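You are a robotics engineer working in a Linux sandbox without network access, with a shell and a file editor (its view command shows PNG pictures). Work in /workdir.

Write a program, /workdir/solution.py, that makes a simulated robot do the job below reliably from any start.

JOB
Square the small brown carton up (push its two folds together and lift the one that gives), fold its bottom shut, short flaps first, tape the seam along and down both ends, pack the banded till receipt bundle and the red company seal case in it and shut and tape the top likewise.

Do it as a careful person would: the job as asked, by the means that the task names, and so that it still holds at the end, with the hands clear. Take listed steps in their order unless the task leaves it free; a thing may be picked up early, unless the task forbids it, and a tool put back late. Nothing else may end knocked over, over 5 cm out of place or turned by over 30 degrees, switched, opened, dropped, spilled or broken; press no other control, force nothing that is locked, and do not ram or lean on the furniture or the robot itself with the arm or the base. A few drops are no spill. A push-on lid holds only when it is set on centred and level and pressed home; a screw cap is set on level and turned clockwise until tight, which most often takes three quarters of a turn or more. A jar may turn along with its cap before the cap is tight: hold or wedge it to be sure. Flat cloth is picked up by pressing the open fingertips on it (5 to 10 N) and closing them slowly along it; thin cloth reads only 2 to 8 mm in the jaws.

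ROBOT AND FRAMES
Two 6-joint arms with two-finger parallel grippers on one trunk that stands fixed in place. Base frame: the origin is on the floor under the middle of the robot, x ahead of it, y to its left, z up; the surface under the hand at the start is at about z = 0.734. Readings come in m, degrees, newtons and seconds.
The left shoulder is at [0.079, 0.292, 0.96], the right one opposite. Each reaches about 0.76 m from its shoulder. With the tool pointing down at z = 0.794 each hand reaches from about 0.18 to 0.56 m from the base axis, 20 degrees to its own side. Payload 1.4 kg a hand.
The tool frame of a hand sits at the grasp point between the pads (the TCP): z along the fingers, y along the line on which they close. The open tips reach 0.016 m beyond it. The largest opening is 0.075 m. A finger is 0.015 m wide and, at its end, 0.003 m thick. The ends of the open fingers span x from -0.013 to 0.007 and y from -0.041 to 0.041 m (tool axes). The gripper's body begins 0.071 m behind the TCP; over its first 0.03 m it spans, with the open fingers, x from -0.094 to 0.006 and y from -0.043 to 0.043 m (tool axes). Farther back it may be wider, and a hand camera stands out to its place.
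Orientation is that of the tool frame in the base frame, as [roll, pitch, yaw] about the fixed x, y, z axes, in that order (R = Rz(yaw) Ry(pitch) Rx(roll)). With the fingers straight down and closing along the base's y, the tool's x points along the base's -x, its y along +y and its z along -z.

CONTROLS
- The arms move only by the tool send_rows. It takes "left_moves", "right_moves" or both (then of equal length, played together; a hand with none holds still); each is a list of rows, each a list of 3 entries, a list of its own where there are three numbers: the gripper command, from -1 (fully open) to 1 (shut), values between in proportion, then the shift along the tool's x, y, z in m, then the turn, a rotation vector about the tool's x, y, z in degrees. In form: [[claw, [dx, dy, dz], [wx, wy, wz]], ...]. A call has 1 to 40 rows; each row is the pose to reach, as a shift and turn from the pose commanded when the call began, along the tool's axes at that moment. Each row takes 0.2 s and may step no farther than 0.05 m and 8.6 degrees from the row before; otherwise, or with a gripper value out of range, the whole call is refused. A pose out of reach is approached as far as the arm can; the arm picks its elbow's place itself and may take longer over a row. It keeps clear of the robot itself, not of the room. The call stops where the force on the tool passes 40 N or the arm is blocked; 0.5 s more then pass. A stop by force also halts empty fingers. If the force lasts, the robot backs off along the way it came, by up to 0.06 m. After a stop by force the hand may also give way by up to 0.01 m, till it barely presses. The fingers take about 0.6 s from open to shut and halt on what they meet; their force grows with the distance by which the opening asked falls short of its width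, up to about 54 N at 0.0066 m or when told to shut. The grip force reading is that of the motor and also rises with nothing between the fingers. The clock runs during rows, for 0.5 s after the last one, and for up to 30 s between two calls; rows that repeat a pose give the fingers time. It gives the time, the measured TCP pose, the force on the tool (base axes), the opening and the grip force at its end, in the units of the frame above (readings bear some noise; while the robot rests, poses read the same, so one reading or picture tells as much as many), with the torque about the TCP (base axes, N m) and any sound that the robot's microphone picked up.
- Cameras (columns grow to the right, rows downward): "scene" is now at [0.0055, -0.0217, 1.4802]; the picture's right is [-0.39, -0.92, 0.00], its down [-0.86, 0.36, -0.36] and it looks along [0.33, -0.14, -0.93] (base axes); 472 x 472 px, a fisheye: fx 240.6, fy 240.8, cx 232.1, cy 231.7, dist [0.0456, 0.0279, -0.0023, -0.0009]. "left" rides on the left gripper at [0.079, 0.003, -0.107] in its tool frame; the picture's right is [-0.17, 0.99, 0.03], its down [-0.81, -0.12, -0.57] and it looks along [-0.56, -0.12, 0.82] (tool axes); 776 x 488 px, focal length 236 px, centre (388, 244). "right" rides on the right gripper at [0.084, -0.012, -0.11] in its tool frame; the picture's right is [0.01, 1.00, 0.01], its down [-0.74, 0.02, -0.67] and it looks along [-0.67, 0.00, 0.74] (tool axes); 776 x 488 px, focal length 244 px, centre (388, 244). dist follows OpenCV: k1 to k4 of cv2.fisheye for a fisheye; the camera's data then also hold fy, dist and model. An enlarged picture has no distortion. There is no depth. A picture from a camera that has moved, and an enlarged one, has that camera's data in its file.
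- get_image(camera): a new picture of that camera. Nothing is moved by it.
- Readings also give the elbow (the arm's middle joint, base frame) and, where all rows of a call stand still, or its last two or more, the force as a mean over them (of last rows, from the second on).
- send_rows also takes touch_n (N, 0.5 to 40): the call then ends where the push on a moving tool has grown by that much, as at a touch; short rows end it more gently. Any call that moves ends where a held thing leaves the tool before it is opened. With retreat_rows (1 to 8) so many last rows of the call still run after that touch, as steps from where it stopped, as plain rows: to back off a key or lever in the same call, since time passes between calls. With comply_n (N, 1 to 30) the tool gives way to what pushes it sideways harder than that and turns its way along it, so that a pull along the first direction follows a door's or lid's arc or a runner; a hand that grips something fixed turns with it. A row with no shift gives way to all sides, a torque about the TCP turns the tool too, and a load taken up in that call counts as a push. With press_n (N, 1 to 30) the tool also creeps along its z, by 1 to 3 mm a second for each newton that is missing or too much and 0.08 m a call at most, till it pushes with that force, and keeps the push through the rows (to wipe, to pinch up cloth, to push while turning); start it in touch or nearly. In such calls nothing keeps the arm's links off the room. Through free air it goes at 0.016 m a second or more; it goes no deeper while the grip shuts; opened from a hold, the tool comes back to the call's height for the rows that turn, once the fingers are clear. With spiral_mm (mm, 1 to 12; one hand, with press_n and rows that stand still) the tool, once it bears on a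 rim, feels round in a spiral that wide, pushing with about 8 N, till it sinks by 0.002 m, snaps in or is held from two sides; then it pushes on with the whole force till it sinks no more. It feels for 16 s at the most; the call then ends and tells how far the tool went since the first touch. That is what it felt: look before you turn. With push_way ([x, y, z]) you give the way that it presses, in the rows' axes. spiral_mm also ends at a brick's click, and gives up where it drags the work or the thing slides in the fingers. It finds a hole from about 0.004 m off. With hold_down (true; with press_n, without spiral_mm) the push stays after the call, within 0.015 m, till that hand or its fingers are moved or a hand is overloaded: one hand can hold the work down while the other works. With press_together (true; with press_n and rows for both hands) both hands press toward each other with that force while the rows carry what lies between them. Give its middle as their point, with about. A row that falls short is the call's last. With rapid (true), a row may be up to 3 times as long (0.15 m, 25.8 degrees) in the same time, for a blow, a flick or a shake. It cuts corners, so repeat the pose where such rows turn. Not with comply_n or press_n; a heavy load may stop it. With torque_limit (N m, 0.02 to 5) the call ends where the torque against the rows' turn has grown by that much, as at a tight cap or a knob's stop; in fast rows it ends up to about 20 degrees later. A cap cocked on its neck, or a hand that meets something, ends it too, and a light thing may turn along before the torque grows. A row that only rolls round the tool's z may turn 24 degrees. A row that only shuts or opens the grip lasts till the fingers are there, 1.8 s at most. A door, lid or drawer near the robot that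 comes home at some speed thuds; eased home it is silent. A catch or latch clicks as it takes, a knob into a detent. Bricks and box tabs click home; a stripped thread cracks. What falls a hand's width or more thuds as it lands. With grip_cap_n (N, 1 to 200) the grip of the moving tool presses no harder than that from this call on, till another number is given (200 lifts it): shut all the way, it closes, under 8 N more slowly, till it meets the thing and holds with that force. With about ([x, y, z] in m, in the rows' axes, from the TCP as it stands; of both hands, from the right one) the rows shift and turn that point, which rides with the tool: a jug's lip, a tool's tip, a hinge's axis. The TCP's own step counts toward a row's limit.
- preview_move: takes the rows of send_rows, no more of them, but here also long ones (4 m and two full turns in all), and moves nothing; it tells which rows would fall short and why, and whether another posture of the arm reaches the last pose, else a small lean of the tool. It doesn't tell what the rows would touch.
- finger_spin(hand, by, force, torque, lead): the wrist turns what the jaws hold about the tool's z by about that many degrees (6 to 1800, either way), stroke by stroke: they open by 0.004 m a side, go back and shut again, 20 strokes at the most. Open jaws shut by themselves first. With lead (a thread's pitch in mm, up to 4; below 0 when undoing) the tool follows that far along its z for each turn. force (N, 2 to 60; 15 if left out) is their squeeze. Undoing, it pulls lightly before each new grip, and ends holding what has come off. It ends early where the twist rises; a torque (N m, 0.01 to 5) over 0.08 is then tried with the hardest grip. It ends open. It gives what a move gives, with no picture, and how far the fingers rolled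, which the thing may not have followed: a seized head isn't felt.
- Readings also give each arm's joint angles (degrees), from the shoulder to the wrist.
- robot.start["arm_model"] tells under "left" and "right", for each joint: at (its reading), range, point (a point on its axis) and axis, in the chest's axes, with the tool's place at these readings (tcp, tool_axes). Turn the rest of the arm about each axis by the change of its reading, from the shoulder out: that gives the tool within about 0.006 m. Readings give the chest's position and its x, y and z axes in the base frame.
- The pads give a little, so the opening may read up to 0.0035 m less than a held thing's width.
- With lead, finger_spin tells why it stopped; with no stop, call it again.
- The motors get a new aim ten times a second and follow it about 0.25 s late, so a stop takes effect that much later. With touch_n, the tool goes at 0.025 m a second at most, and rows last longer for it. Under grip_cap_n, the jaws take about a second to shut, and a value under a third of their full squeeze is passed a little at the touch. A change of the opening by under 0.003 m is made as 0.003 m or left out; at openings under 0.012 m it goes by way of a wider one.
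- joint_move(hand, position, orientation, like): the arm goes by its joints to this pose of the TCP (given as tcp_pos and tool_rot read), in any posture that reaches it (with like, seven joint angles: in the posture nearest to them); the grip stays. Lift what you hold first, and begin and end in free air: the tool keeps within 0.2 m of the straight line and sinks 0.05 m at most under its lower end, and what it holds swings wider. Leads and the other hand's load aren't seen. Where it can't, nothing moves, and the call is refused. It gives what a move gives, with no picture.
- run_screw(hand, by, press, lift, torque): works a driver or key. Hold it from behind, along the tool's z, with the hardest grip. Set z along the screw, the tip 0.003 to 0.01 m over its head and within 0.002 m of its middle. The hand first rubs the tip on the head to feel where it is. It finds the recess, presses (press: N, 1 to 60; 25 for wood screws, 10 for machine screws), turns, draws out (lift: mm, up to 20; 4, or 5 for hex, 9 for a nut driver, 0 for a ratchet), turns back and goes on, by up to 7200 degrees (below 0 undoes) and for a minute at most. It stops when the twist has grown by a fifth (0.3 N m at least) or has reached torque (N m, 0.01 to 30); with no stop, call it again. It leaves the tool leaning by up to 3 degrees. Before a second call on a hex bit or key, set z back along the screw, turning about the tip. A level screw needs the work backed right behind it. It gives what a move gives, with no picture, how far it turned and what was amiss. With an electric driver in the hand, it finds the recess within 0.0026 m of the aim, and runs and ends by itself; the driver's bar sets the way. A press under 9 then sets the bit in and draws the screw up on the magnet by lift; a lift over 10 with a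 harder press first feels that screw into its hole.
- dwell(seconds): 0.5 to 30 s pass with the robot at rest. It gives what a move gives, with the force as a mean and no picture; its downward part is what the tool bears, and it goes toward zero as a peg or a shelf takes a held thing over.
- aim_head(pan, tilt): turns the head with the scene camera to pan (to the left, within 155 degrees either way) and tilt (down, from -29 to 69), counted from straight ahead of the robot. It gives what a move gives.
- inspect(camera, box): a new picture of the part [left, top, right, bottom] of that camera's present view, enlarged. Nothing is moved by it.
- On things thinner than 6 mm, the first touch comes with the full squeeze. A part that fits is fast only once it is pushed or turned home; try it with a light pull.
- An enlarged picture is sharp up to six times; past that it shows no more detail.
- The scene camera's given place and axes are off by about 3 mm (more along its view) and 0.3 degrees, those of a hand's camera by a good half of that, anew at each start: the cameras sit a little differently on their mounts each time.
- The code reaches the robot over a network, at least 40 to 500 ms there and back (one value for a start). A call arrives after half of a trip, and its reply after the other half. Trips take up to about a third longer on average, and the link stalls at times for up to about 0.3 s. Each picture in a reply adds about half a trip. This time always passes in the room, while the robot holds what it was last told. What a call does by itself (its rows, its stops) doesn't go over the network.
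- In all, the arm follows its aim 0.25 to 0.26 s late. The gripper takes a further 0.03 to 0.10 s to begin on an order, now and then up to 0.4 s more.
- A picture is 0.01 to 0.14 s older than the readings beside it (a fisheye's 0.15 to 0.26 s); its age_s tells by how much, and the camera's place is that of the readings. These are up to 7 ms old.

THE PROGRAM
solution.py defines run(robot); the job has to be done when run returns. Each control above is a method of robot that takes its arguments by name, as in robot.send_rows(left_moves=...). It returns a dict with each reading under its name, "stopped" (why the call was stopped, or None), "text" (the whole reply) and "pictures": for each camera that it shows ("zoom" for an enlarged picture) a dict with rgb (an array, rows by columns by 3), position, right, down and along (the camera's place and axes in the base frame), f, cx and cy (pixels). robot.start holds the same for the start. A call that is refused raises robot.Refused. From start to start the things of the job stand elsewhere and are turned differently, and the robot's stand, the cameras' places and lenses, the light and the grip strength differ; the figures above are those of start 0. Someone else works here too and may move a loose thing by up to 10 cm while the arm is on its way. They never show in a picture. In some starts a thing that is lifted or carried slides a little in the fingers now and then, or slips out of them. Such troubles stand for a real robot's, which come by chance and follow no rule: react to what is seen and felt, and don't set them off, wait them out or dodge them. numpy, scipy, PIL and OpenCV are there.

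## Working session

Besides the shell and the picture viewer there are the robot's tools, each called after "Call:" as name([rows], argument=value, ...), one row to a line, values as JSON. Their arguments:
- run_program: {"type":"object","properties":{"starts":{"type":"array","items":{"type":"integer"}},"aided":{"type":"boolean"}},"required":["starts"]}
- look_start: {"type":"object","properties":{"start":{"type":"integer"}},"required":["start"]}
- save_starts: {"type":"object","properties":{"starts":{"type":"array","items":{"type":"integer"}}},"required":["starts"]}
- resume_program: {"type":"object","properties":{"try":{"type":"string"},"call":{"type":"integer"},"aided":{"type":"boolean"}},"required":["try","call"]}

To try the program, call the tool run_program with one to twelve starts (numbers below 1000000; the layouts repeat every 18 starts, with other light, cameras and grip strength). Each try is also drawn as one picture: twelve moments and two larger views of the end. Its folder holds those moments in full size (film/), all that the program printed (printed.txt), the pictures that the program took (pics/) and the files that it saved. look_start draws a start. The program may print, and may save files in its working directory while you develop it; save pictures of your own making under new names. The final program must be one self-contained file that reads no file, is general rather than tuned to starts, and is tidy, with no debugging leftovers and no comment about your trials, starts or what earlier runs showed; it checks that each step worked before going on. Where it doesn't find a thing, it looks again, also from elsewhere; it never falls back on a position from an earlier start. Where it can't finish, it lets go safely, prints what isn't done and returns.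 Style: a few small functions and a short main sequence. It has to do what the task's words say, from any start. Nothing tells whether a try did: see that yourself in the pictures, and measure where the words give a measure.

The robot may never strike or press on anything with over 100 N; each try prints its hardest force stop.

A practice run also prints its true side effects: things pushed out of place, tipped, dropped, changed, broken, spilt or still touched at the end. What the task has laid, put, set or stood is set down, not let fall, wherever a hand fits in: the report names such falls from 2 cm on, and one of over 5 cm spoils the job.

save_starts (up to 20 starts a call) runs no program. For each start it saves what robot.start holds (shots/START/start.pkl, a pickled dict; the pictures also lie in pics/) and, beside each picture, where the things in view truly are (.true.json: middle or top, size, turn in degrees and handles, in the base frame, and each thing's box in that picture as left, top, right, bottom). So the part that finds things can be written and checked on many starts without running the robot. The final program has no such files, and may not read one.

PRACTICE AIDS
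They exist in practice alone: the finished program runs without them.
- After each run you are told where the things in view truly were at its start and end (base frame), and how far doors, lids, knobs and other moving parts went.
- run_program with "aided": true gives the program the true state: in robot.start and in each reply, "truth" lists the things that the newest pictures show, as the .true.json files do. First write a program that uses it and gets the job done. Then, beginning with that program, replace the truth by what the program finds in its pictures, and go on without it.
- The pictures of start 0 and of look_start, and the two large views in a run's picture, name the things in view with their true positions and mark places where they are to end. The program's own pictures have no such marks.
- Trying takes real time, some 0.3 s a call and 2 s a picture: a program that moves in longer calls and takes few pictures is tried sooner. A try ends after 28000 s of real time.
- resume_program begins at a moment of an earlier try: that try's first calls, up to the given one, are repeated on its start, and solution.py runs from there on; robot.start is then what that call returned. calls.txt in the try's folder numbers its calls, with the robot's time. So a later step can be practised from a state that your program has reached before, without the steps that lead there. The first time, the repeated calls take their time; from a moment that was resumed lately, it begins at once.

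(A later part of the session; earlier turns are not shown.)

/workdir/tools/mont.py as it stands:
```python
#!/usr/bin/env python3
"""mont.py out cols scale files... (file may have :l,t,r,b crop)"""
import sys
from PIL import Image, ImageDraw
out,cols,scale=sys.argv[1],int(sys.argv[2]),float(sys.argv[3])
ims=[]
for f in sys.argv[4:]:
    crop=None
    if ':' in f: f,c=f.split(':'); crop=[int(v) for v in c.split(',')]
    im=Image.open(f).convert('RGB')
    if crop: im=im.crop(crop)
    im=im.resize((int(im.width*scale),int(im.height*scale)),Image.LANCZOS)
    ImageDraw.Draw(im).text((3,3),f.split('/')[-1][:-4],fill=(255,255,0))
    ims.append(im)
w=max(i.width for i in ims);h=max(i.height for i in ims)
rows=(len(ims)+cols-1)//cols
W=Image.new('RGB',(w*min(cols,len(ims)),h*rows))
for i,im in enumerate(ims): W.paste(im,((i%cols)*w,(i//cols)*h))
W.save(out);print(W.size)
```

View /tmp/m.png

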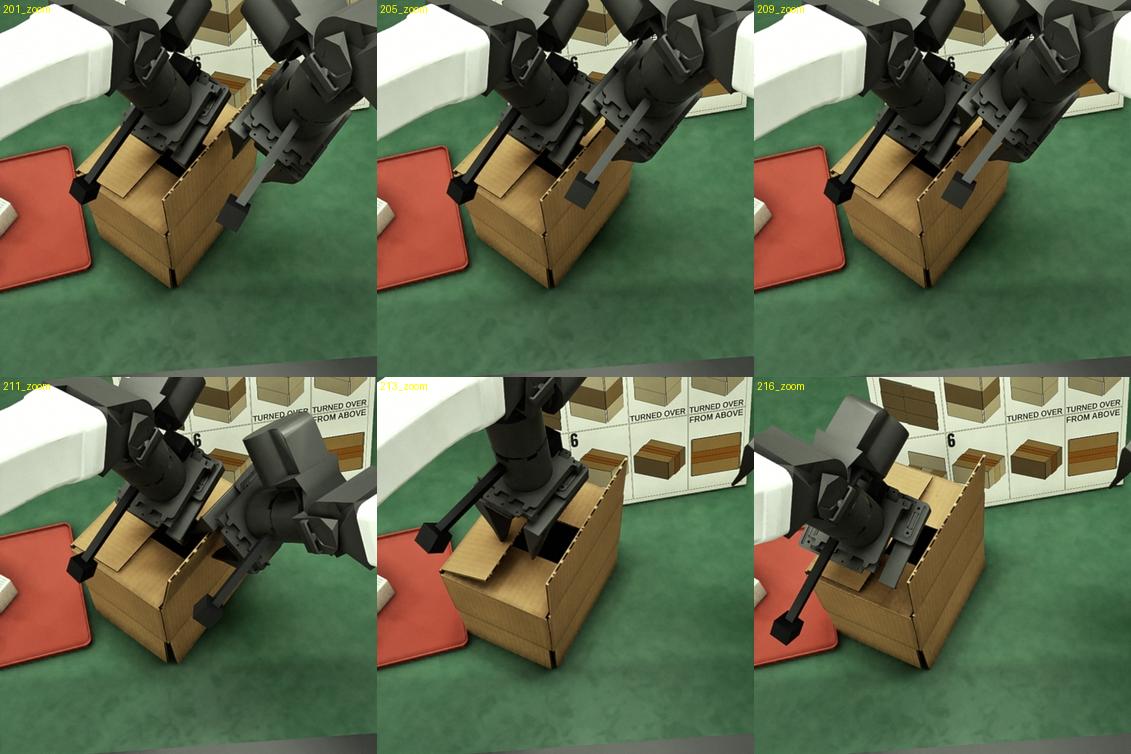

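```bash
cd /workdir && ls dev tools runs | head -100 && cat dev/base.py
```

```text
dev:
base.py
dbg.py
e1.py
e10.py
e11.py
e2.py
e3.py
e4.py
e5.py
e6.py
e7.py
e8.py
e9.py

runs:
002_start11
003_start11
004_start11
005_start12
005_start30
006_start12
006_start30
007_start12
007_start30
008_start12
009_start12
010_start12
011_start12
012_start12
013_start12
014_start12
015_start12
016_start12
017_start12
018_start12
019_start12
020_start12
021_start12
022_start12
023_start12
024_start12
025_start12
026_start12
027_start12
028_start12
029_start12
030_start12

tools:
dry.py
kfit.py
mont.py
ortho.py
pnp_flat.py
import numpy as np
import cv2
from scipy.spatial.transform import Rotation
from scipy.optimize import least_squares

X, Y, Z = np.eye(3)
SIDES = ('left', 'right')
OPEN, SHUT = -1.0, 1.0


def unit(v):
    v = np.asarray(v, float)
    return v / np.linalg.norm(v)


def rot(axis, deg):
    return Rotation.from_rotvec(unit(axis) * np.radians(deg)).as_matrix()


def rotvec(R):
    return np.degrees(Rotation.from_matrix(R).as_rotvec())


def pose(p=(0, 0, 0), R=np.eye(3)):
    T = np.eye(4)
    T[:3, :3], T[:3, 3] = R, p
    return T


def axes(z, x):
    z = unit(z)
    x = unit(np.asarray(x, float) - z * np.dot(x, z))
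    return np.column_stack([x, np.cross(z, x), z])


def inv(T):
    return pose(-T[:3, :3].T @ T[:3, 3], T[:3, :3].T)


def at(T, p):
    return np.asarray(p, float) @ T[:3, :3].T + T[:3, 3]


def shifted(T, d):
    return pose(T[:3, 3] + d, T[:3, :3])


def turned(T, point, axis, deg):
    R = rot(axis, deg)
    return pose(point + R @ (T[:3, 3] - point), R @ T[:3, :3])


def blend(A, B, t):
    w = Rotation.from_matrix(A[:3, :3].T @ B[:3, :3]).as_rotvec()
    return pose(A[:3, 3] + t * (B[:3, 3] - A[:3, 3]), A[:3, :3] @ Rotation.from_rotvec(t * w).as_matrix())


def gap(A, B):
    return np.linalg.norm(A[:3, 3] - B[:3, 3]), np.linalg.norm(rotvec(A[:3, :3].T @ B[:3, :3]))


def claw(width):
    return float(np.clip(1 - 2 * width / 0.075, -1, 1))


BASE = {'left': np.array([0.06, 0.3, 0.96]), 'right': np.array([0.06, -0.3, 0.96])}
LIMITS = np.array([[-148, 148], [-88, 118], [2, 175], [-88, 88], [-88, 88], [-118, 118]], float)
UPPER, FORE, BEND, WRIST, HAND = 0.264, 0.2523, 13.76, 0.074, np.array([0.0445, 0, 0.166])


def joints(side, T):
    """Joint angles (pan, shoulder, elbow, pitch, yaw, roll) and the stretch, 1 at the end of the reach."""
    R = T[:3, :3]
    w = T[:3, 3] - R @ HAND - BASE[side]
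    pan = np.arctan2(w[1], w[0])
    out, across = np.array([np.cos(pan), np.sin(pan), 0]), np.array([-np.sin(pan), np.cos(pan), 0])
    z = R[:, 2]
    pitch, yaw = np.arctan2(z @ out, z[2]) % (2 * np.pi), np.arcsin(np.clip(z @ across, -1, 1))
    x0 = out * np.cos(pitch) - Z * np.sin(pitch)
    roll = np.arctan2(np.cross(x0, R[:, 0]) @ z, x0 @ R[:, 0])
    r, h = w @ out - 0.02 - WRIST * np.sin(pitch), w[2] - WRIST * np.cos(pitch)
    d = np.hypot(r, h)
    elbow = np.arccos(np.clip((d * d - UPPER ** 2 - FORE ** 2) / (2 * UPPER * FORE), -1, 1))
    shoulder = np.arctan2(r, h) - np.arctan2(FORE * np.sin(elbow), UPPER + FORE * np.cos(elbow))
    q = np.degrees([pan, shoulder, elbow, pitch - shoulder - elbow, yaw, roll]) + [0, 0, BEND, -BEND, 0, 0]
    return q, d / (UPPER + FORE)


def links(side, q):
    """Shoulder, elbow, pitch joint and wrist points, and the tool's pose."""
    Rp = rot(Z, q[0])
    s = BASE[side] + Rp @ X * 0.02
    e = s + Rp @ rot(Y, q[1]) @ Z * UPPER
    p = e + Rp @ rot(Y, q[1] + q[2] - BEND) @ Z * FORE
    Rw = Rp @ rot(Y, q[1] + q[2] + q[3])
    w = p + Rw @ Z * WRIST
    R = Rw @ rot(X, -q[4]) @ rot(Z, q[5])
    return [s, e, p, w], pose(w + R @ HAND, R)


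def margin(side, T):
    """Degrees left to the nearest joint limit; below 0 out of reach."""
    q, stretch = joints(side, T)
    return min((q - LIMITS[:, 0]).min(), (LIMITS[:, 1] - q).min(), (0.995 - stretch) * 500)


STIFFNESS = np.array([80, 80, 80, 10, 10, 10])


def loaded(side, T, force, point=None):
    """The pose to ask for, so that the soft arm stands at T while it pushes with this force."""
    q = joints(side, T)[0]
    local = at(inv(T), T[:3, 3] if point is None else point)
    lever = [(at(links(side, q + d)[1], local) - at(links(side, q - d)[1], local)) / np.radians(2) for d in np.eye(6)]
    return links(side, q + np.degrees(np.dot(lever, force) / STIFFNESS))[1]


def easiest(side, poses, enough=12):
    """The first of the poses that lies well within reach, else the best."""
    return max(poses, key=lambda T: min(margin(side, T), enough))


def project(cam, P):
    d = np.asarray(P, float) - cam['position']
    x, y, z = d @ cam['right'], d @ cam['down'], d @ cam['along']
    if cam.get('model') == 'fisheye':
        r = np.hypot(x, y) + 1e-12
        t = np.arctan2(r, z)
        t = t * np.polyval(list(cam['dist'])[::-1] + [1], t * t)
        return np.stack([cam['cx'] + cam['f'] * t * x / r, cam['cy'] + cam['fy'] * t * y / r], -1)
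    return np.stack([cam['cx'] + cam['f'] * x / z, cam['cy'] + cam['f'] * y / z], -1)


def rays(cam, uv):
    uv = np.asarray(uv, float)
    return ((uv[..., :1] - cam['cx']) / cam['f'] * cam['right'] + (uv[..., 1:] - cam['cy']) / cam['f'] * cam['down']
            + cam['along'])


def on_level(cam, uv, z):
    d = rays(cam, uv)
    return cam['position'] + d * (z - cam['position'][2]) / d[..., 2:]


LAG, SAG = np.array([0.45, 1.37, 0.98, 0.7, 1.0, 0.75]), np.array([0, 0.15, 0.15, 0.1, 0, 0])


class Rig:
    """Both arms. Poses are true ones: the joints' zero errors and their friction are made up for."""

    def __init__(self, robot):
        self.robot, self.last, self.scene = robot, robot.start, None
        self.zero = {s: np.zeros(6) for s in SIDES}
        self.lead = {s: np.zeros(6) for s in SIDES}
        self.sent = {s: self.reading(s) for s in SIDES}
        self.goal = dict(self.sent)
        self.grip = {s: OPEN for s in SIDES}

    def reading(self, side):
        R = Rotation.from_euler('xyz', self.last[side + '_tool_rot'], degrees=True).as_matrix()
        return pose(self.last[side + '_tcp_pos'], R)

    def where(self, side):
        return links(side, joints(side, self.reading(side))[0] + self.zero[side])[1]

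    def opening(self, side):
        return self.last[side + '_opening']

    def force(self, side):
        return np.array(self.last[side + '_force'])

    def restart(self, side):
        """Makes the commanded pose a known one again."""
        self.sent[side] = self.reading(side)
        try:
            self.last = self.robot.joint_move(hand=side, position=self.last[side + '_tcp_pos'],
                                              orientation=self.last[side + '_tool_rot'])
        except self.robot.Refused:
            pass
        self.goal[side], self.lead[side] = self.where(side), np.zeros(6)

    def row(self, side, T):
        q = joints(side, T)[0]
        self.lead[side] = np.clip(self.lead[side] + 3 * (q - joints(side, self.goal[side])[0]), -LAG, LAG)
        self.goal[side] = T
        return links(side, np.clip(q - self.zero[side] + self.lead[side] - SAG, *(LIMITS + [0.5, -0.5]).T))[1]

    def move(self, left=None, right=None, grips=None, speed=0.15, spin=30, rest=1, **options):
        """Takes one hand or both through poses; lists of equal length are played together."""
        ways = {s: list(np.reshape(w, (-1, 4, 4))) for s, w in zip(SIDES, (left, right)) if w is not None}
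        self.grip.update(grips or {})
        for s in grips or {}:
            ways.setdefault(s, [self.goal[s]])
        count = max(map(len, ways.values()))
        ways = {s: [self.goal[s]] + w + [w[-1]] * (count - len(w) + rest) for s, w in ways.items()}
        rows = []
        for s, w in ways.items():
            if min(margin(s, T) for T in w[1:]) < 0: print('   !! margin', s, [round(margin(s, T)) for T in w])
        for i in range(count + rest):
            far, turn = np.max([gap(w[i], w[i + 1]) for w in ways.values()], 0)
            n = int(max(far / (0.2 * speed), turn / (0.2 * spin)) - 1e-6) + 1
            rows += [{s: blend(w[i], w[i + 1], (k + 1) / n) for s, w in ways.items()} for k in range(n)]
        while rows:
            aims = [{s: self.sent[s] for s in ways}]
            while rows and len(aims) < 39:
                old, new = aims[-1], {s: self.row(s, T) for s, T in rows.pop(0).items()}
                n = int(np.max([np.divide(gap(old[s], new[s]), (0.049, 8.4)) for s in ways])) + 1
                aims += [{s: blend(old[s], new[s], (k + 1) / n) for s in ways} for k in range(n)]
            steps = {s: [inv(self.sent[s]) @ aim[s] for aim in aims[1:41]] for s in ways}
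            moves = {s + '_moves': [[self.grip[s], D[:3, 3].tolist(), rotvec(D[:3, :3]).tolist()] for D in steps[s]]
                     for s in ways}
            self.last = self.reply = self.robot.send_rows(**moves, **options)
            self.sent.update(aims[:41][-1])
            trouble = self.last['stopped'] or next((t for t in self.last['text'].split('\n') if 'short by' in t), None)
            if trouble:
                print('   !!', trouble)
                for s in ways:
                    self.restart(s)
                return trouble

    def swing(self, left=None, right=None, **options):
        """Like move, but by the joints."""
        ways = {}
        for s, w in zip(SIDES, (left, right)):
            if w is not None:
                q = [joints(s, T)[0] for T in [self.goal[s], *np.reshape(w, (-1, 4, 4))]]
                ways[s] = [links(s, a + (b - a) * t)[1] for a, b in zip(q, q[1:]) for t in np.arange(1, 9) / 8]
        return self.move(**ways, **options)

    def aim(self, point):
        d = np.asarray(point) - [0.0, -0.02, 1.5]
        self.last = self.robot.aim_head(pan=float(np.degrees(np.arctan2(d[1], d[0]))),
                                        tilt=float(min(68, np.degrees(np.arctan2(-d[2], np.hypot(*d[:2]))))))
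        self.scene = self.robot.get_image(camera='scene')['pictures']['scene']

    def zoom(self, point, radius):
        if self.scene is None:
            self.scene = self.robot.get_image(camera='scene')['pictures']['scene']
        half = self.scene['f'] * np.arctan2(radius, np.linalg.norm(point - self.scene['position']))
        u, v = np.clip(project(self.scene, point), half, 471 - half)
        self.seen = self.robot.inspect(camera='scene', box=[int(u - half), int(v - half), int(u + half), int(v + half)])
        return self.seen['pictures']['zoom']
```

```bash
cd /workdir && cat dev/dbg.py && cat b.sh z.sh && cat tools/dry.py
```

```text
np.set_printoptions(precision=4, suppress=True, linewidth=200)
def show(g, tag='', sides=SIDES):
    for s in sides:
        T = g.where(s); C = g.goal[s]
        print(tag, s[0], 't%.0f' % g.last['clock'], 'p', T[:3,3], 'err', np.round((T[:3,3]-C[:3,3])*1000,1), np.round(rotvec(T[:3,:3]@C[:3,:3].T),1), 'F', g.force(s), 'op', g.opening(s), g.last[s+'_grip_force'], g.last['stopped'] or '')
    for l in g.last['text'].split('\n'):
        if not l.startswith(('left_','right_','clock','chest','head','left joints','right joints')): print('    >>', l)
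def truth(r):
    return {t['name'].replace('small brown carton','c').strip(): t for t in r.get('truth', [])}
def brief(r):
    o=[]
    for n,t in sorted(truth(r).items()):
        if 'now' in t and n in ('c left wall','c back wall') and 'c right wall' in truth(r): continue
        if 'now' in t: o.append('%s=%.0f' % (''.join(w[0] for w in n.split()[1:]).upper(), t['now']))
        elif n=='c' or 'gun' in n: o.append('%s %s y%s t%s' % (n[-3:], t['centre'], t['yaw'], t.get('tilt')))
    print('   T:', ' '.join(o))

def rig12(robot):
    if 'left_tcp_pos' not in robot.start: robot.start.update(robot.dwell(seconds=0.5))
    g=Rig(robot); g.zero={'left':np.array([-.4,2,-3.8,4.8,2.1,3.1]),'right':np.array([-1.8,.8,-.4,1.4,2.8,-3.6])}
    for s in SIDES:
        g.grip[s]=claw(g.opening(s)) if g.last[s+'_grip_force']<3 else SHUT
        g.restart(s)
    return g
def tip(p,z,x):
    R=axes(z,x); return pose(np.asarray(p)-R[:,2]*0.016,R)
def look(g,p,r=0.25):
    g.zoom(np.asarray(p),r); brief(g.seen)
import pickle
LOG=[]
def rec(g,tag=''):
    for s in SIDES: LOG.append((tag,s,joints(s,g.sent[s])[0],joints(s,g.reading(s))[0],g.force(s),np.array(g.last[s+'_torque'])))
    pickle.dump(LOG,open('log.pkl','wb'))
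def wall(r):
    T=truth(r)
    for n,f in (('c right wall',lambda a:a),('c left wall',lambda a:a),('c back wall',lambda a:180-a)):
        if n in T: return round(f(T[n]['now']),1)
def errs(g,sides=SIDES):
    return ' '.join('%s e%s F%s'%(s[0],np.round((g.where(s)[:3,3]-g.goal[s][:3,3])*1000).astype(int),np.round(g.force(s)).astype(int)) for s in sides)
def hand_pts(side,T,op=0.075):
    """spheres x,y,z,r"""
    P=[]
    for sy in (1,-1):
        o=op/2
        for z,x0,w in ((.016,-.008,.002),(0,-.019,.0045),(-.015,-.03,.007),(-.03,-.04,.013),(-.05,-.06,.022),(-.065,-.094,.026)):
            P+=[(.006,sy*(o+min(w,.008)),z,0),(x0,sy*(o+min(w,.008)),z,0),((x0+.006)/2,sy*(o+w),z,0)]
        P+=[(x,sy*.045,z,0) for x in (.006,-.044,-.094) for z in (-.071,-.1)]
    P+=[(-.0445,0,z,.029) for z in (-.12,-.14,-.166)]+[(.084,0,-.122,.016),(.04,0,-.115,.008)]
    P=np.array(P,float); P[:,:3]=at(T,P[:,:3])
    s,e,p,w=links(side,joints(side,T)[0])[0]
    A=[(*(p+(w-p)*t),.035) for t in (0,.5,1)]+[(*(e+(p-e)*t),.035) for t in (0,.25,.5,.75)]+[(*(s+(e-s)*t),.04) for t in (.5,.75)]
    return np.vstack([P,A])
def low(side,T,op=0.075):
    P=hand_pts(side,T,op); return (P[:,2]-P[:,3]).min()
#!/bin/bash
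# b.sh part1 part2 ... : concatenates dev parts into solution.py
cd /workdir; : > solution.py; for p in "$@"; do cat dev/$p.py >> solution.py; echo >> solution.py; done; python3 -c "import solution"
#!/bin/bash
# z.sh cols scale lastN [run-dir] : montage of the last N zoom pictures of the latest run
cd /workdir; d=${4:-$(ls -dt runs/*/ | head -1)}; tools/mont.py /tmp/m.png $1 $2 $(ls -v $d/pics/*zoom.png | tail -n $3)
"""dry run: kinematics only"""
import solution as S, numpy as np, sys
from solution import *
class Fake:
    Refused=ValueError
    def __init__(s):
        s.T={k:links(k,np.array([sg*20,10,90,70,0,0.]))[1] for k,sg in zip(SIDES,(-1,1))}; s.t=0; s.start=s.rep()
    def rep(s):
        r={'stopped':None,'text':'','clock':s.t,'truth':[]}
        for k,T in s.T.items():
            r.update({k+'_tcp_pos':T[:3,3].tolist(),k+'_tool_rot':Rotation.from_matrix(T[:3,:3]).as_euler('xyz',degrees=True).tolist(),k+'_opening':.02,k+'_grip_force':0,k+'_force':[0,0,0],k+'_torque':[0,0,0]})
        return r
    def send_rows(s,**k):
        for h in SIDES:
            if h+'_moves' in k:
                _,d,w=k[h+'_moves'][-1]; s.T[h]=s.T[h]@pose(d,Rotation.from_rotvec(np.radians(w)).as_matrix())
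        return s.rep()
    def joint_move(s,**k): return s.rep()
    def dwell(s,**k): return s.rep()
S.look=lambda *a,**k:None; S.errs=lambda *a,**k:''; S.rec=lambda *a,**k:None; S.brief=lambda *a:None
mv=Rig.move; rw=Rig.row; acc=[]
def row(g,side,T):
    r=rw(g,side,T); acc.append(dict(g.goal)); return r
def move(g,*a,**k):
    acc.clear(); r=mv(g,*a,**k); A=acc[::3]+acc[-1:]
    P=[{s:hand_pts(s,G[s],(1-g.grip[s])*.0375) for s in SIDES} for G in A]
    hh=min((np.linalg.norm(p['left'][:,None,:3]-p['right'][None,:,:3],axis=2)-p['left'][:,None,3]-p['right'][None,:,3]).min() for p in P)
    body=min(np.hypot(np.maximum(p[s][:-4,0]-.14,0),np.maximum(np.abs(p[s][:-4,2]-.88)-.02,0)).__sub__(p[s][:-4,3]).min() for p in P for s in SIDES)
    f=sys._getframe(1)
    while f.f_code.co_name in('both','step','swing','<lambda>'): f=f.f_back
    print('L%d'%f.f_lineno,'m',[round(min(margin(s,G[s]) for G in A)) for s in SIDES],'hh %d body %d low %d'%(hh*1000,body*1000,1000*(min((p[s][:,2]-p[s][:,3]).min() for p in P for s in SIDES)-.736)),end='; ')
    return r
Rig.move=move; Rig.row=row
S.run(Fake())
```

```bash
cd /workdir && for f in e7 e8 e9 e10 e11; do echo "#### $f"; cat dev/$f.py; done
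```

```text
#### e7
z0=0.736
def HP(t,back=0,up=0,beta=50,c0=np.array([.412,.023]),c1=np.array([.38,-.06]),y0=-85,y1=-90,sg=1,al=45):
    u=rot(Z,y0+(y1-y0)*t)@X; v=np.cross(Z,u); R=rot(-u,90*t); a=np.radians(90*t)
    c=np.array([*(c0+(c1-c0)*t),z0+0.079*np.cos(a)+0.126*np.sin(a)+up])
    b=np.radians(beta); d=v*np.cos(b)-u*np.sin(b)
    F=rot(-u,al*(1-t))
    return pose(c+R@(-v*(0.108+back)+Z*0.077),R@F@axes(d,sg*np.cross(d,Z)))
def run(robot):
    g=rig12(robot); c=[.38,0,.85]
    g.move(grips=dict(right=claw(.06)))
    g.swing(right=HP(0,0.04,0.1))
    g.move(right=[HP(0,0.04),HP(0)],speed=0.08); look(g,c)
    g.move(grips=dict(right=SHUT),rest=3); print(errs(g),g.opening('right')); look(g,c)
    for a,b in ((0,.33),(.33,.66),(.66,1)):
        g.move(right=[HP(t,0,0.0) for t in np.linspace(a,b,5)],speed=0.08); print(errs(g)); look(g,c)
    g.move(right=HP(1,0,0.04),speed=0.04); look(g,c)
    g.move(right=HP(1,0,0),speed=0.04); look(g,c)
    g.move(grips=dict(right=claw(.03)),rest=3)
    g.move(right=HP(1,0.06),speed=0.06); look(g,c)
#### e8
z0=0.736
def lean(p,n,d,tilt,op=0):
    t=np.radians(tilt); z=n*np.sin(t)+d*np.cos(t); x=np.cross(n,d)
    return tip(p+(n*np.cos(t)-d*np.sin(t))*op/2,z,x*np.sign(x@np.cross(Y,d)))
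def run(robot):
    g=rig12(robot); c1=np.array([.388,-.03,.863]); u=-Y
    def both(seq,**k):
        return g.move([h[0] for h in seq],[h[1] for h in seq],**k)
    def flap(a,op=0,r=0.055,up=0):
        t=np.interp(a,[0,140],[25,22]); a=np.radians(a)
        return [lean(c1+Z*(up+0.047+r*np.cos(a))-sg*u*(0.107-r*np.sin(a)),sg*u,-Z,t,op) for sg in (1,-1)]
    def sq(th,up=0):
        return [pose(c1+Z*(0.11+up)-sg*u*0.107,rot(Z,th-90)@rot(Y,-22)@axes(-Z,-X)) for sg in (1,-1)]
    g.move(grips=dict(left=claw(.04),right=claw(.04)))
    g.move(right=shifted(g.goal['right'],[-.03,-.03,.03]),left=shifted(g.goal['left'],[0,0,.18])); g.swing(*sq(72,0.06)); print(errs(g)); brief(g.last); both([sq(72)]); g.move(grips=dict(left=SHUT,right=SHUT),rest=3); look(g,c1)
    for th in (90,140,90):
        both([sq(th)]); print(th,errs(g)); brief(g.last)
    g.move(grips=dict(left=claw(.03),right=claw(.03)),rest=3); look(g,c1)
    if abs(wall(g.seen)-90)>8: return
    op=.03
    both([flap(a,op) for a in np.linspace(-5,30,5)],speed=0.05); print(errs(g)); look(g,c1)
    both([flap(a,op) for a in np.linspace(30,60,5)],speed=0.05); print(errs(g)); look(g,c1)
    a0=60
    for a1 in (90,120,140):
        both([flap(a,op) for a in np.linspace(a0,a1,12)],speed=0.06); print(a1,errs(g)); look(g,c1)
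        a0=a1-70
        both([flap(a,op) for a in np.linspace(a1,a0,8)],speed=0.08); look(g,c1)
#### e9
z0=0.736
def lean(side,p,n,tilt,op=0,pitch=12,sg=None):
    t=np.radians(tilt); z=n*np.sin(t)-Z*np.cos(t); y=n*np.cos(t)+Z*np.sin(t); x=np.cross(n,Z)
    x=x*(sg or np.sign(-x@X)); Rs=[axes(z,x)@rot(Y,-k) for k in range(pitch,60,2)]
    return easiest(side,[pose(p+y*op/2-R[:,2]*.016,R) for R in Rs])
c1=np.array([.39,-.05,.863]); u=rot(Z,-42)@X; v=np.cross(Z,u)
def sq(c,yaw):
    return [pose(c+Z*0.11-sg*rot(Z,yaw)@X*0.107,rot(Z,yaw+90)@rot(Y,-22)@axes(-Z,-X)) for sg in (1,-1)]
def flap(a,n,half,h,r=0.055,op=.03,up=0,off=0,F=0,tilt=24):
    a=np.radians(a); w=np.cross(n,Z); w=w*np.sign(-w@X)
    return [loaded(s,lean(s,c1+w*off+Z*(up+h+r*np.cos(a))-sg*n*(half-r*np.sin(a)),sg*n,tilt,op),F*(sg*n*np.cos(a)-Z*np.sin(a))) for s,sg in zip(SIDES,(1,-1))]
def run(robot):
    g=rig12(robot)
    def both(seq,**k):
        return g.move([h[0] for h in seq],[h[1] for h in seq],**k)
    c1[:2]=[.385,-.043]
    def step(seq,**k):
        both(seq,**k); print(errs(g)); rec(g); look(g,c1)
    def L(a,F=0,up=0):
        r=np.interp(a,[30,90],[.06,.052]); b=np.radians(a); out=.077-r*np.sin(b); p=c1+Z*(up+.053+r*np.cos(b))
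        l=lean('left',p+v*out-u*np.interp(a,[50,90],[0,.03]),-v,np.interp(a,[20,90],[20,0]),.045,pitch=30); r=lean('right',p-v*(out+np.interp(a,[40,90],[0,.012])),v,58,0,pitch=0)
        return [loaded(s,T,F*(-sg*v*np.cos(b)-Z*np.sin(b)),at(T,[0,0,.016])) for s,T,sg in (('left',l,1),('right',r,-1))]
    both([[shifted(g.goal[s],Z*.05) for s in SIDES],flap(0,-Y,.107,.09),L(-35,up=.045)],grips=dict(left=claw(.045),right=SHUT))
    step([L(-35)],speed=0.06)
    step([L(-5),L(5,5),L(20,5)],speed=0.05)
    step([L(40,4)],speed=0.05)
    step([L(55,4),L(70,4)],speed=0.05)
    step([L(90,5)],speed=0.05)
    step([L(70),L(40,up=.03),L(0,up=.05)])
#### e10
z0=0.736
def lean(side,p,n,tilt,op=0,pitch=12,sg=None):
    t=np.radians(tilt); z=n*np.sin(t)-Z*np.cos(t); y=n*np.cos(t)+Z*np.sin(t); x=np.cross(n,Z)
    x=x*(sg or np.sign(-x@X)); Rs=[axes(z,x)@rot(Y,-k) for k in range(pitch,60,2)]
    return easiest(side,[pose(p+y*op/2-R[:,2]*.016,R) for R in Rs])
c1=np.array([.39,-.05,.863]); u=rot(Z,-45)@X; v=np.cross(Z,u)
def sq(c,yaw):
    return [pose(c+Z*0.11-sg*rot(Z,yaw)@X*0.107,rot(Z,yaw+90)@rot(Y,-22)@axes(-Z,-X)) for sg in (1,-1)]
def flap(a,n,half,h,r=0.055,op=.03,up=0,off=0,F=0,tilt=24):
    a=np.radians(a); w=np.cross(n,Z); w=w*np.sign(-w@X)
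    return [loaded(s,lean(s,c1+w*off+Z*(up+h+r*np.cos(a))-sg*n*(half-r*np.sin(a)),sg*n,tilt,op),F*(sg*n*np.cos(a)-Z*np.sin(a))) for s,sg in zip(SIDES,(1,-1))]
def run(robot):
    g=rig12(robot)
    def both(seq,**k):
        return g.move([h[0] for h in seq],[h[1] for h in seq],**k)
    c1[:2]=[.383,-.049]
    def step(seq,**k):
        both(seq,**k); print(errs(g)); rec(g); look(g,c1)
    S=lambda a,**k: flap(a,u,.107-np.interp(a,[90,170],[0,.006]),.047,r=np.interp(a,[50,150],[.06,.035]),tilt=np.interp(a,[90,160],[20,0]),op=0,**k)
    g.move(grips=dict(left=SHUT,right=SHUT))
    for a1 in (135,135,150,165,180):
        both([S(a,F=3) for a in np.linspace(70,a1,8)],speed=0.05); print(a1,errs(g)); look(g,c1)
        both([S(a) for a in np.linspace(a1,55,8)],speed=0.08); brief(g.last)
        if truth(g.last)['c right bottom flap']['now']>92: break
    look(g,c1)
#### e11
z0=0.736
def lean(side,p,n,tilt,op=0,pitch=12,sg=None):
    t=np.radians(tilt); z=n*np.sin(t)-Z*np.cos(t); y=n*np.cos(t)+Z*np.sin(t); x=np.cross(n,Z)
    x=x*(sg or np.sign(-x@X)); Rs=[axes(z,x)@rot(Y,-k) for k in range(pitch,60,2)]
    return easiest(side,[pose(p+y*op/2-R[:,2]*.016,R) for R in Rs])
c1=np.array([.39,-.05,.863]); u=rot(Z,-39)@X; v=np.cross(Z,u)
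def sq(c,yaw):
    return [pose(c+Z*0.11-sg*rot(Z,yaw)@X*0.107,rot(Z,yaw+90)@rot(Y,-22)@axes(-Z,-X)) for sg in (1,-1)]
def flap(a,n,half,h,r=0.055,op=.03,up=0,off=0,F=0,tilt=24):
    a=np.radians(a); w=np.cross(n,Z); w=w*np.sign(-w@X)
    return [loaded(s,lean(s,c1+w*off+Z*(up+h+r*np.cos(a))-sg*n*(half-r*np.sin(a)),sg*n,tilt,op),F*(sg*n*np.cos(a)-Z*np.sin(a))) for s,sg in zip(SIDES,(1,-1))]
def run(robot):
    g=rig12(robot)
    def both(seq,**k):
        return g.move([h[0] for h in seq],[h[1] for h in seq],**k)
    c1[:2]=[.403,-.015]
    def step(seq,**k):
        both(seq,**k); print(errs(g)); rec(g); look(g,c1)
    def L(a,F=0,up=0):
        r=np.interp(a,[30,90],[.06,.045]); b=np.radians(a); out=.077-r*np.sin(b); p=c1+Z*(up+.053+r*np.cos(b))
        l=lean('left',c1+Z*.053+v*.06-u*.01,-v,0,.045,pitch=22); r=lean('right',p-v*out+u*.01,v,np.interp(a,[20,60],[20,40]),.04)
        return [loaded('left',l,-Z*8-v*F*np.cos(b)*.6),loaded('right',r,F*(v*np.cos(b)-Z*np.sin(b)),at(r,[0,0,.016]))]
    g.move(right=shifted(g.goal['right'],-v*.04),left=L(0)[0])
    both([L(-35,up=.045)],grips=dict(right=claw(.04)))
    step([L(-18,up=.03),L(-18)],speed=0.06)
    step([L(-5),L(5,6),L(20,7)],speed=0.05)
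    step([L(40,5)],speed=0.05)
    step([L(55,4),L(70,4),L(90,6)],speed=0.05)
    g.move(right=[L(70)[1],L(40,up=.03)[1],shifted(L(0,up=.05)[1],[0,-.15,0])],left=shifted(g.goal['left'],Z*.1)); look(g,c1)
    c=truth(g.seen)['c']; u2=rot(Z,c['yaw'])@X; v2=np.cross(Z,u2); c=np.array(c['centre'])+v2*.077
    H=lambda h: lean('left',c+Z*(.053+h)+v2*.035-u2*.05,-v2,0,.07,pitch=30)
    g.move(left=H(.07),grips=dict(left=claw(.07)))
    g.move(left=loaded('left',H(0),-Z*12),speed=0.05); print(errs(g)); look(g,c1)
```

View /workdir/start0/pics/000_scene.png

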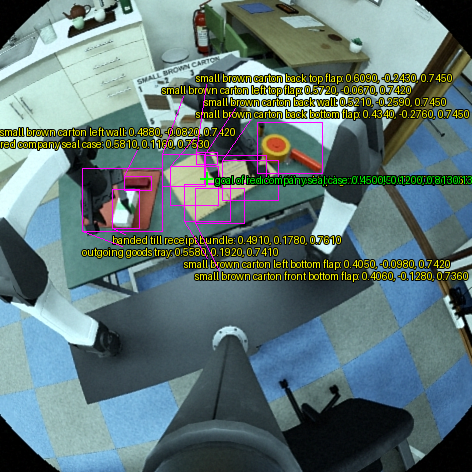

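```bash
cd /workdir && ls runs/028_start12 runs/028_start12/* | head -60; ./z.sh 4 0.6 8 runs/029_start12
```

```text
runs/028_start12/calls.txt
runs/028_start12/film.png
runs/028_start12/printed.txt
runs/028_start12/solution.py

runs/028_start12:
calls.txt
film
film.png
pics
printed.txt
solution.py

runs/028_start12/film:
00_377s.png
01_377s.png
02_388s.png
03_388s.png
04_388s.png
05_388s.png
06_410s.png
07_410s.png
08_410s.png
09_410s.png
10_417s.png
11_417s.png

runs/028_start12/pics:
162_scene.json
162_scene.png
163_zoom.json
163_zoom.png
166_zoom.json
166_zoom.png
169_zoom.json
169_zoom.png
172_zoom.json
172_zoom.png
176_zoom.json
176_zoom.png
178_zoom.json
178_zoom.png
(1132, 566)
```

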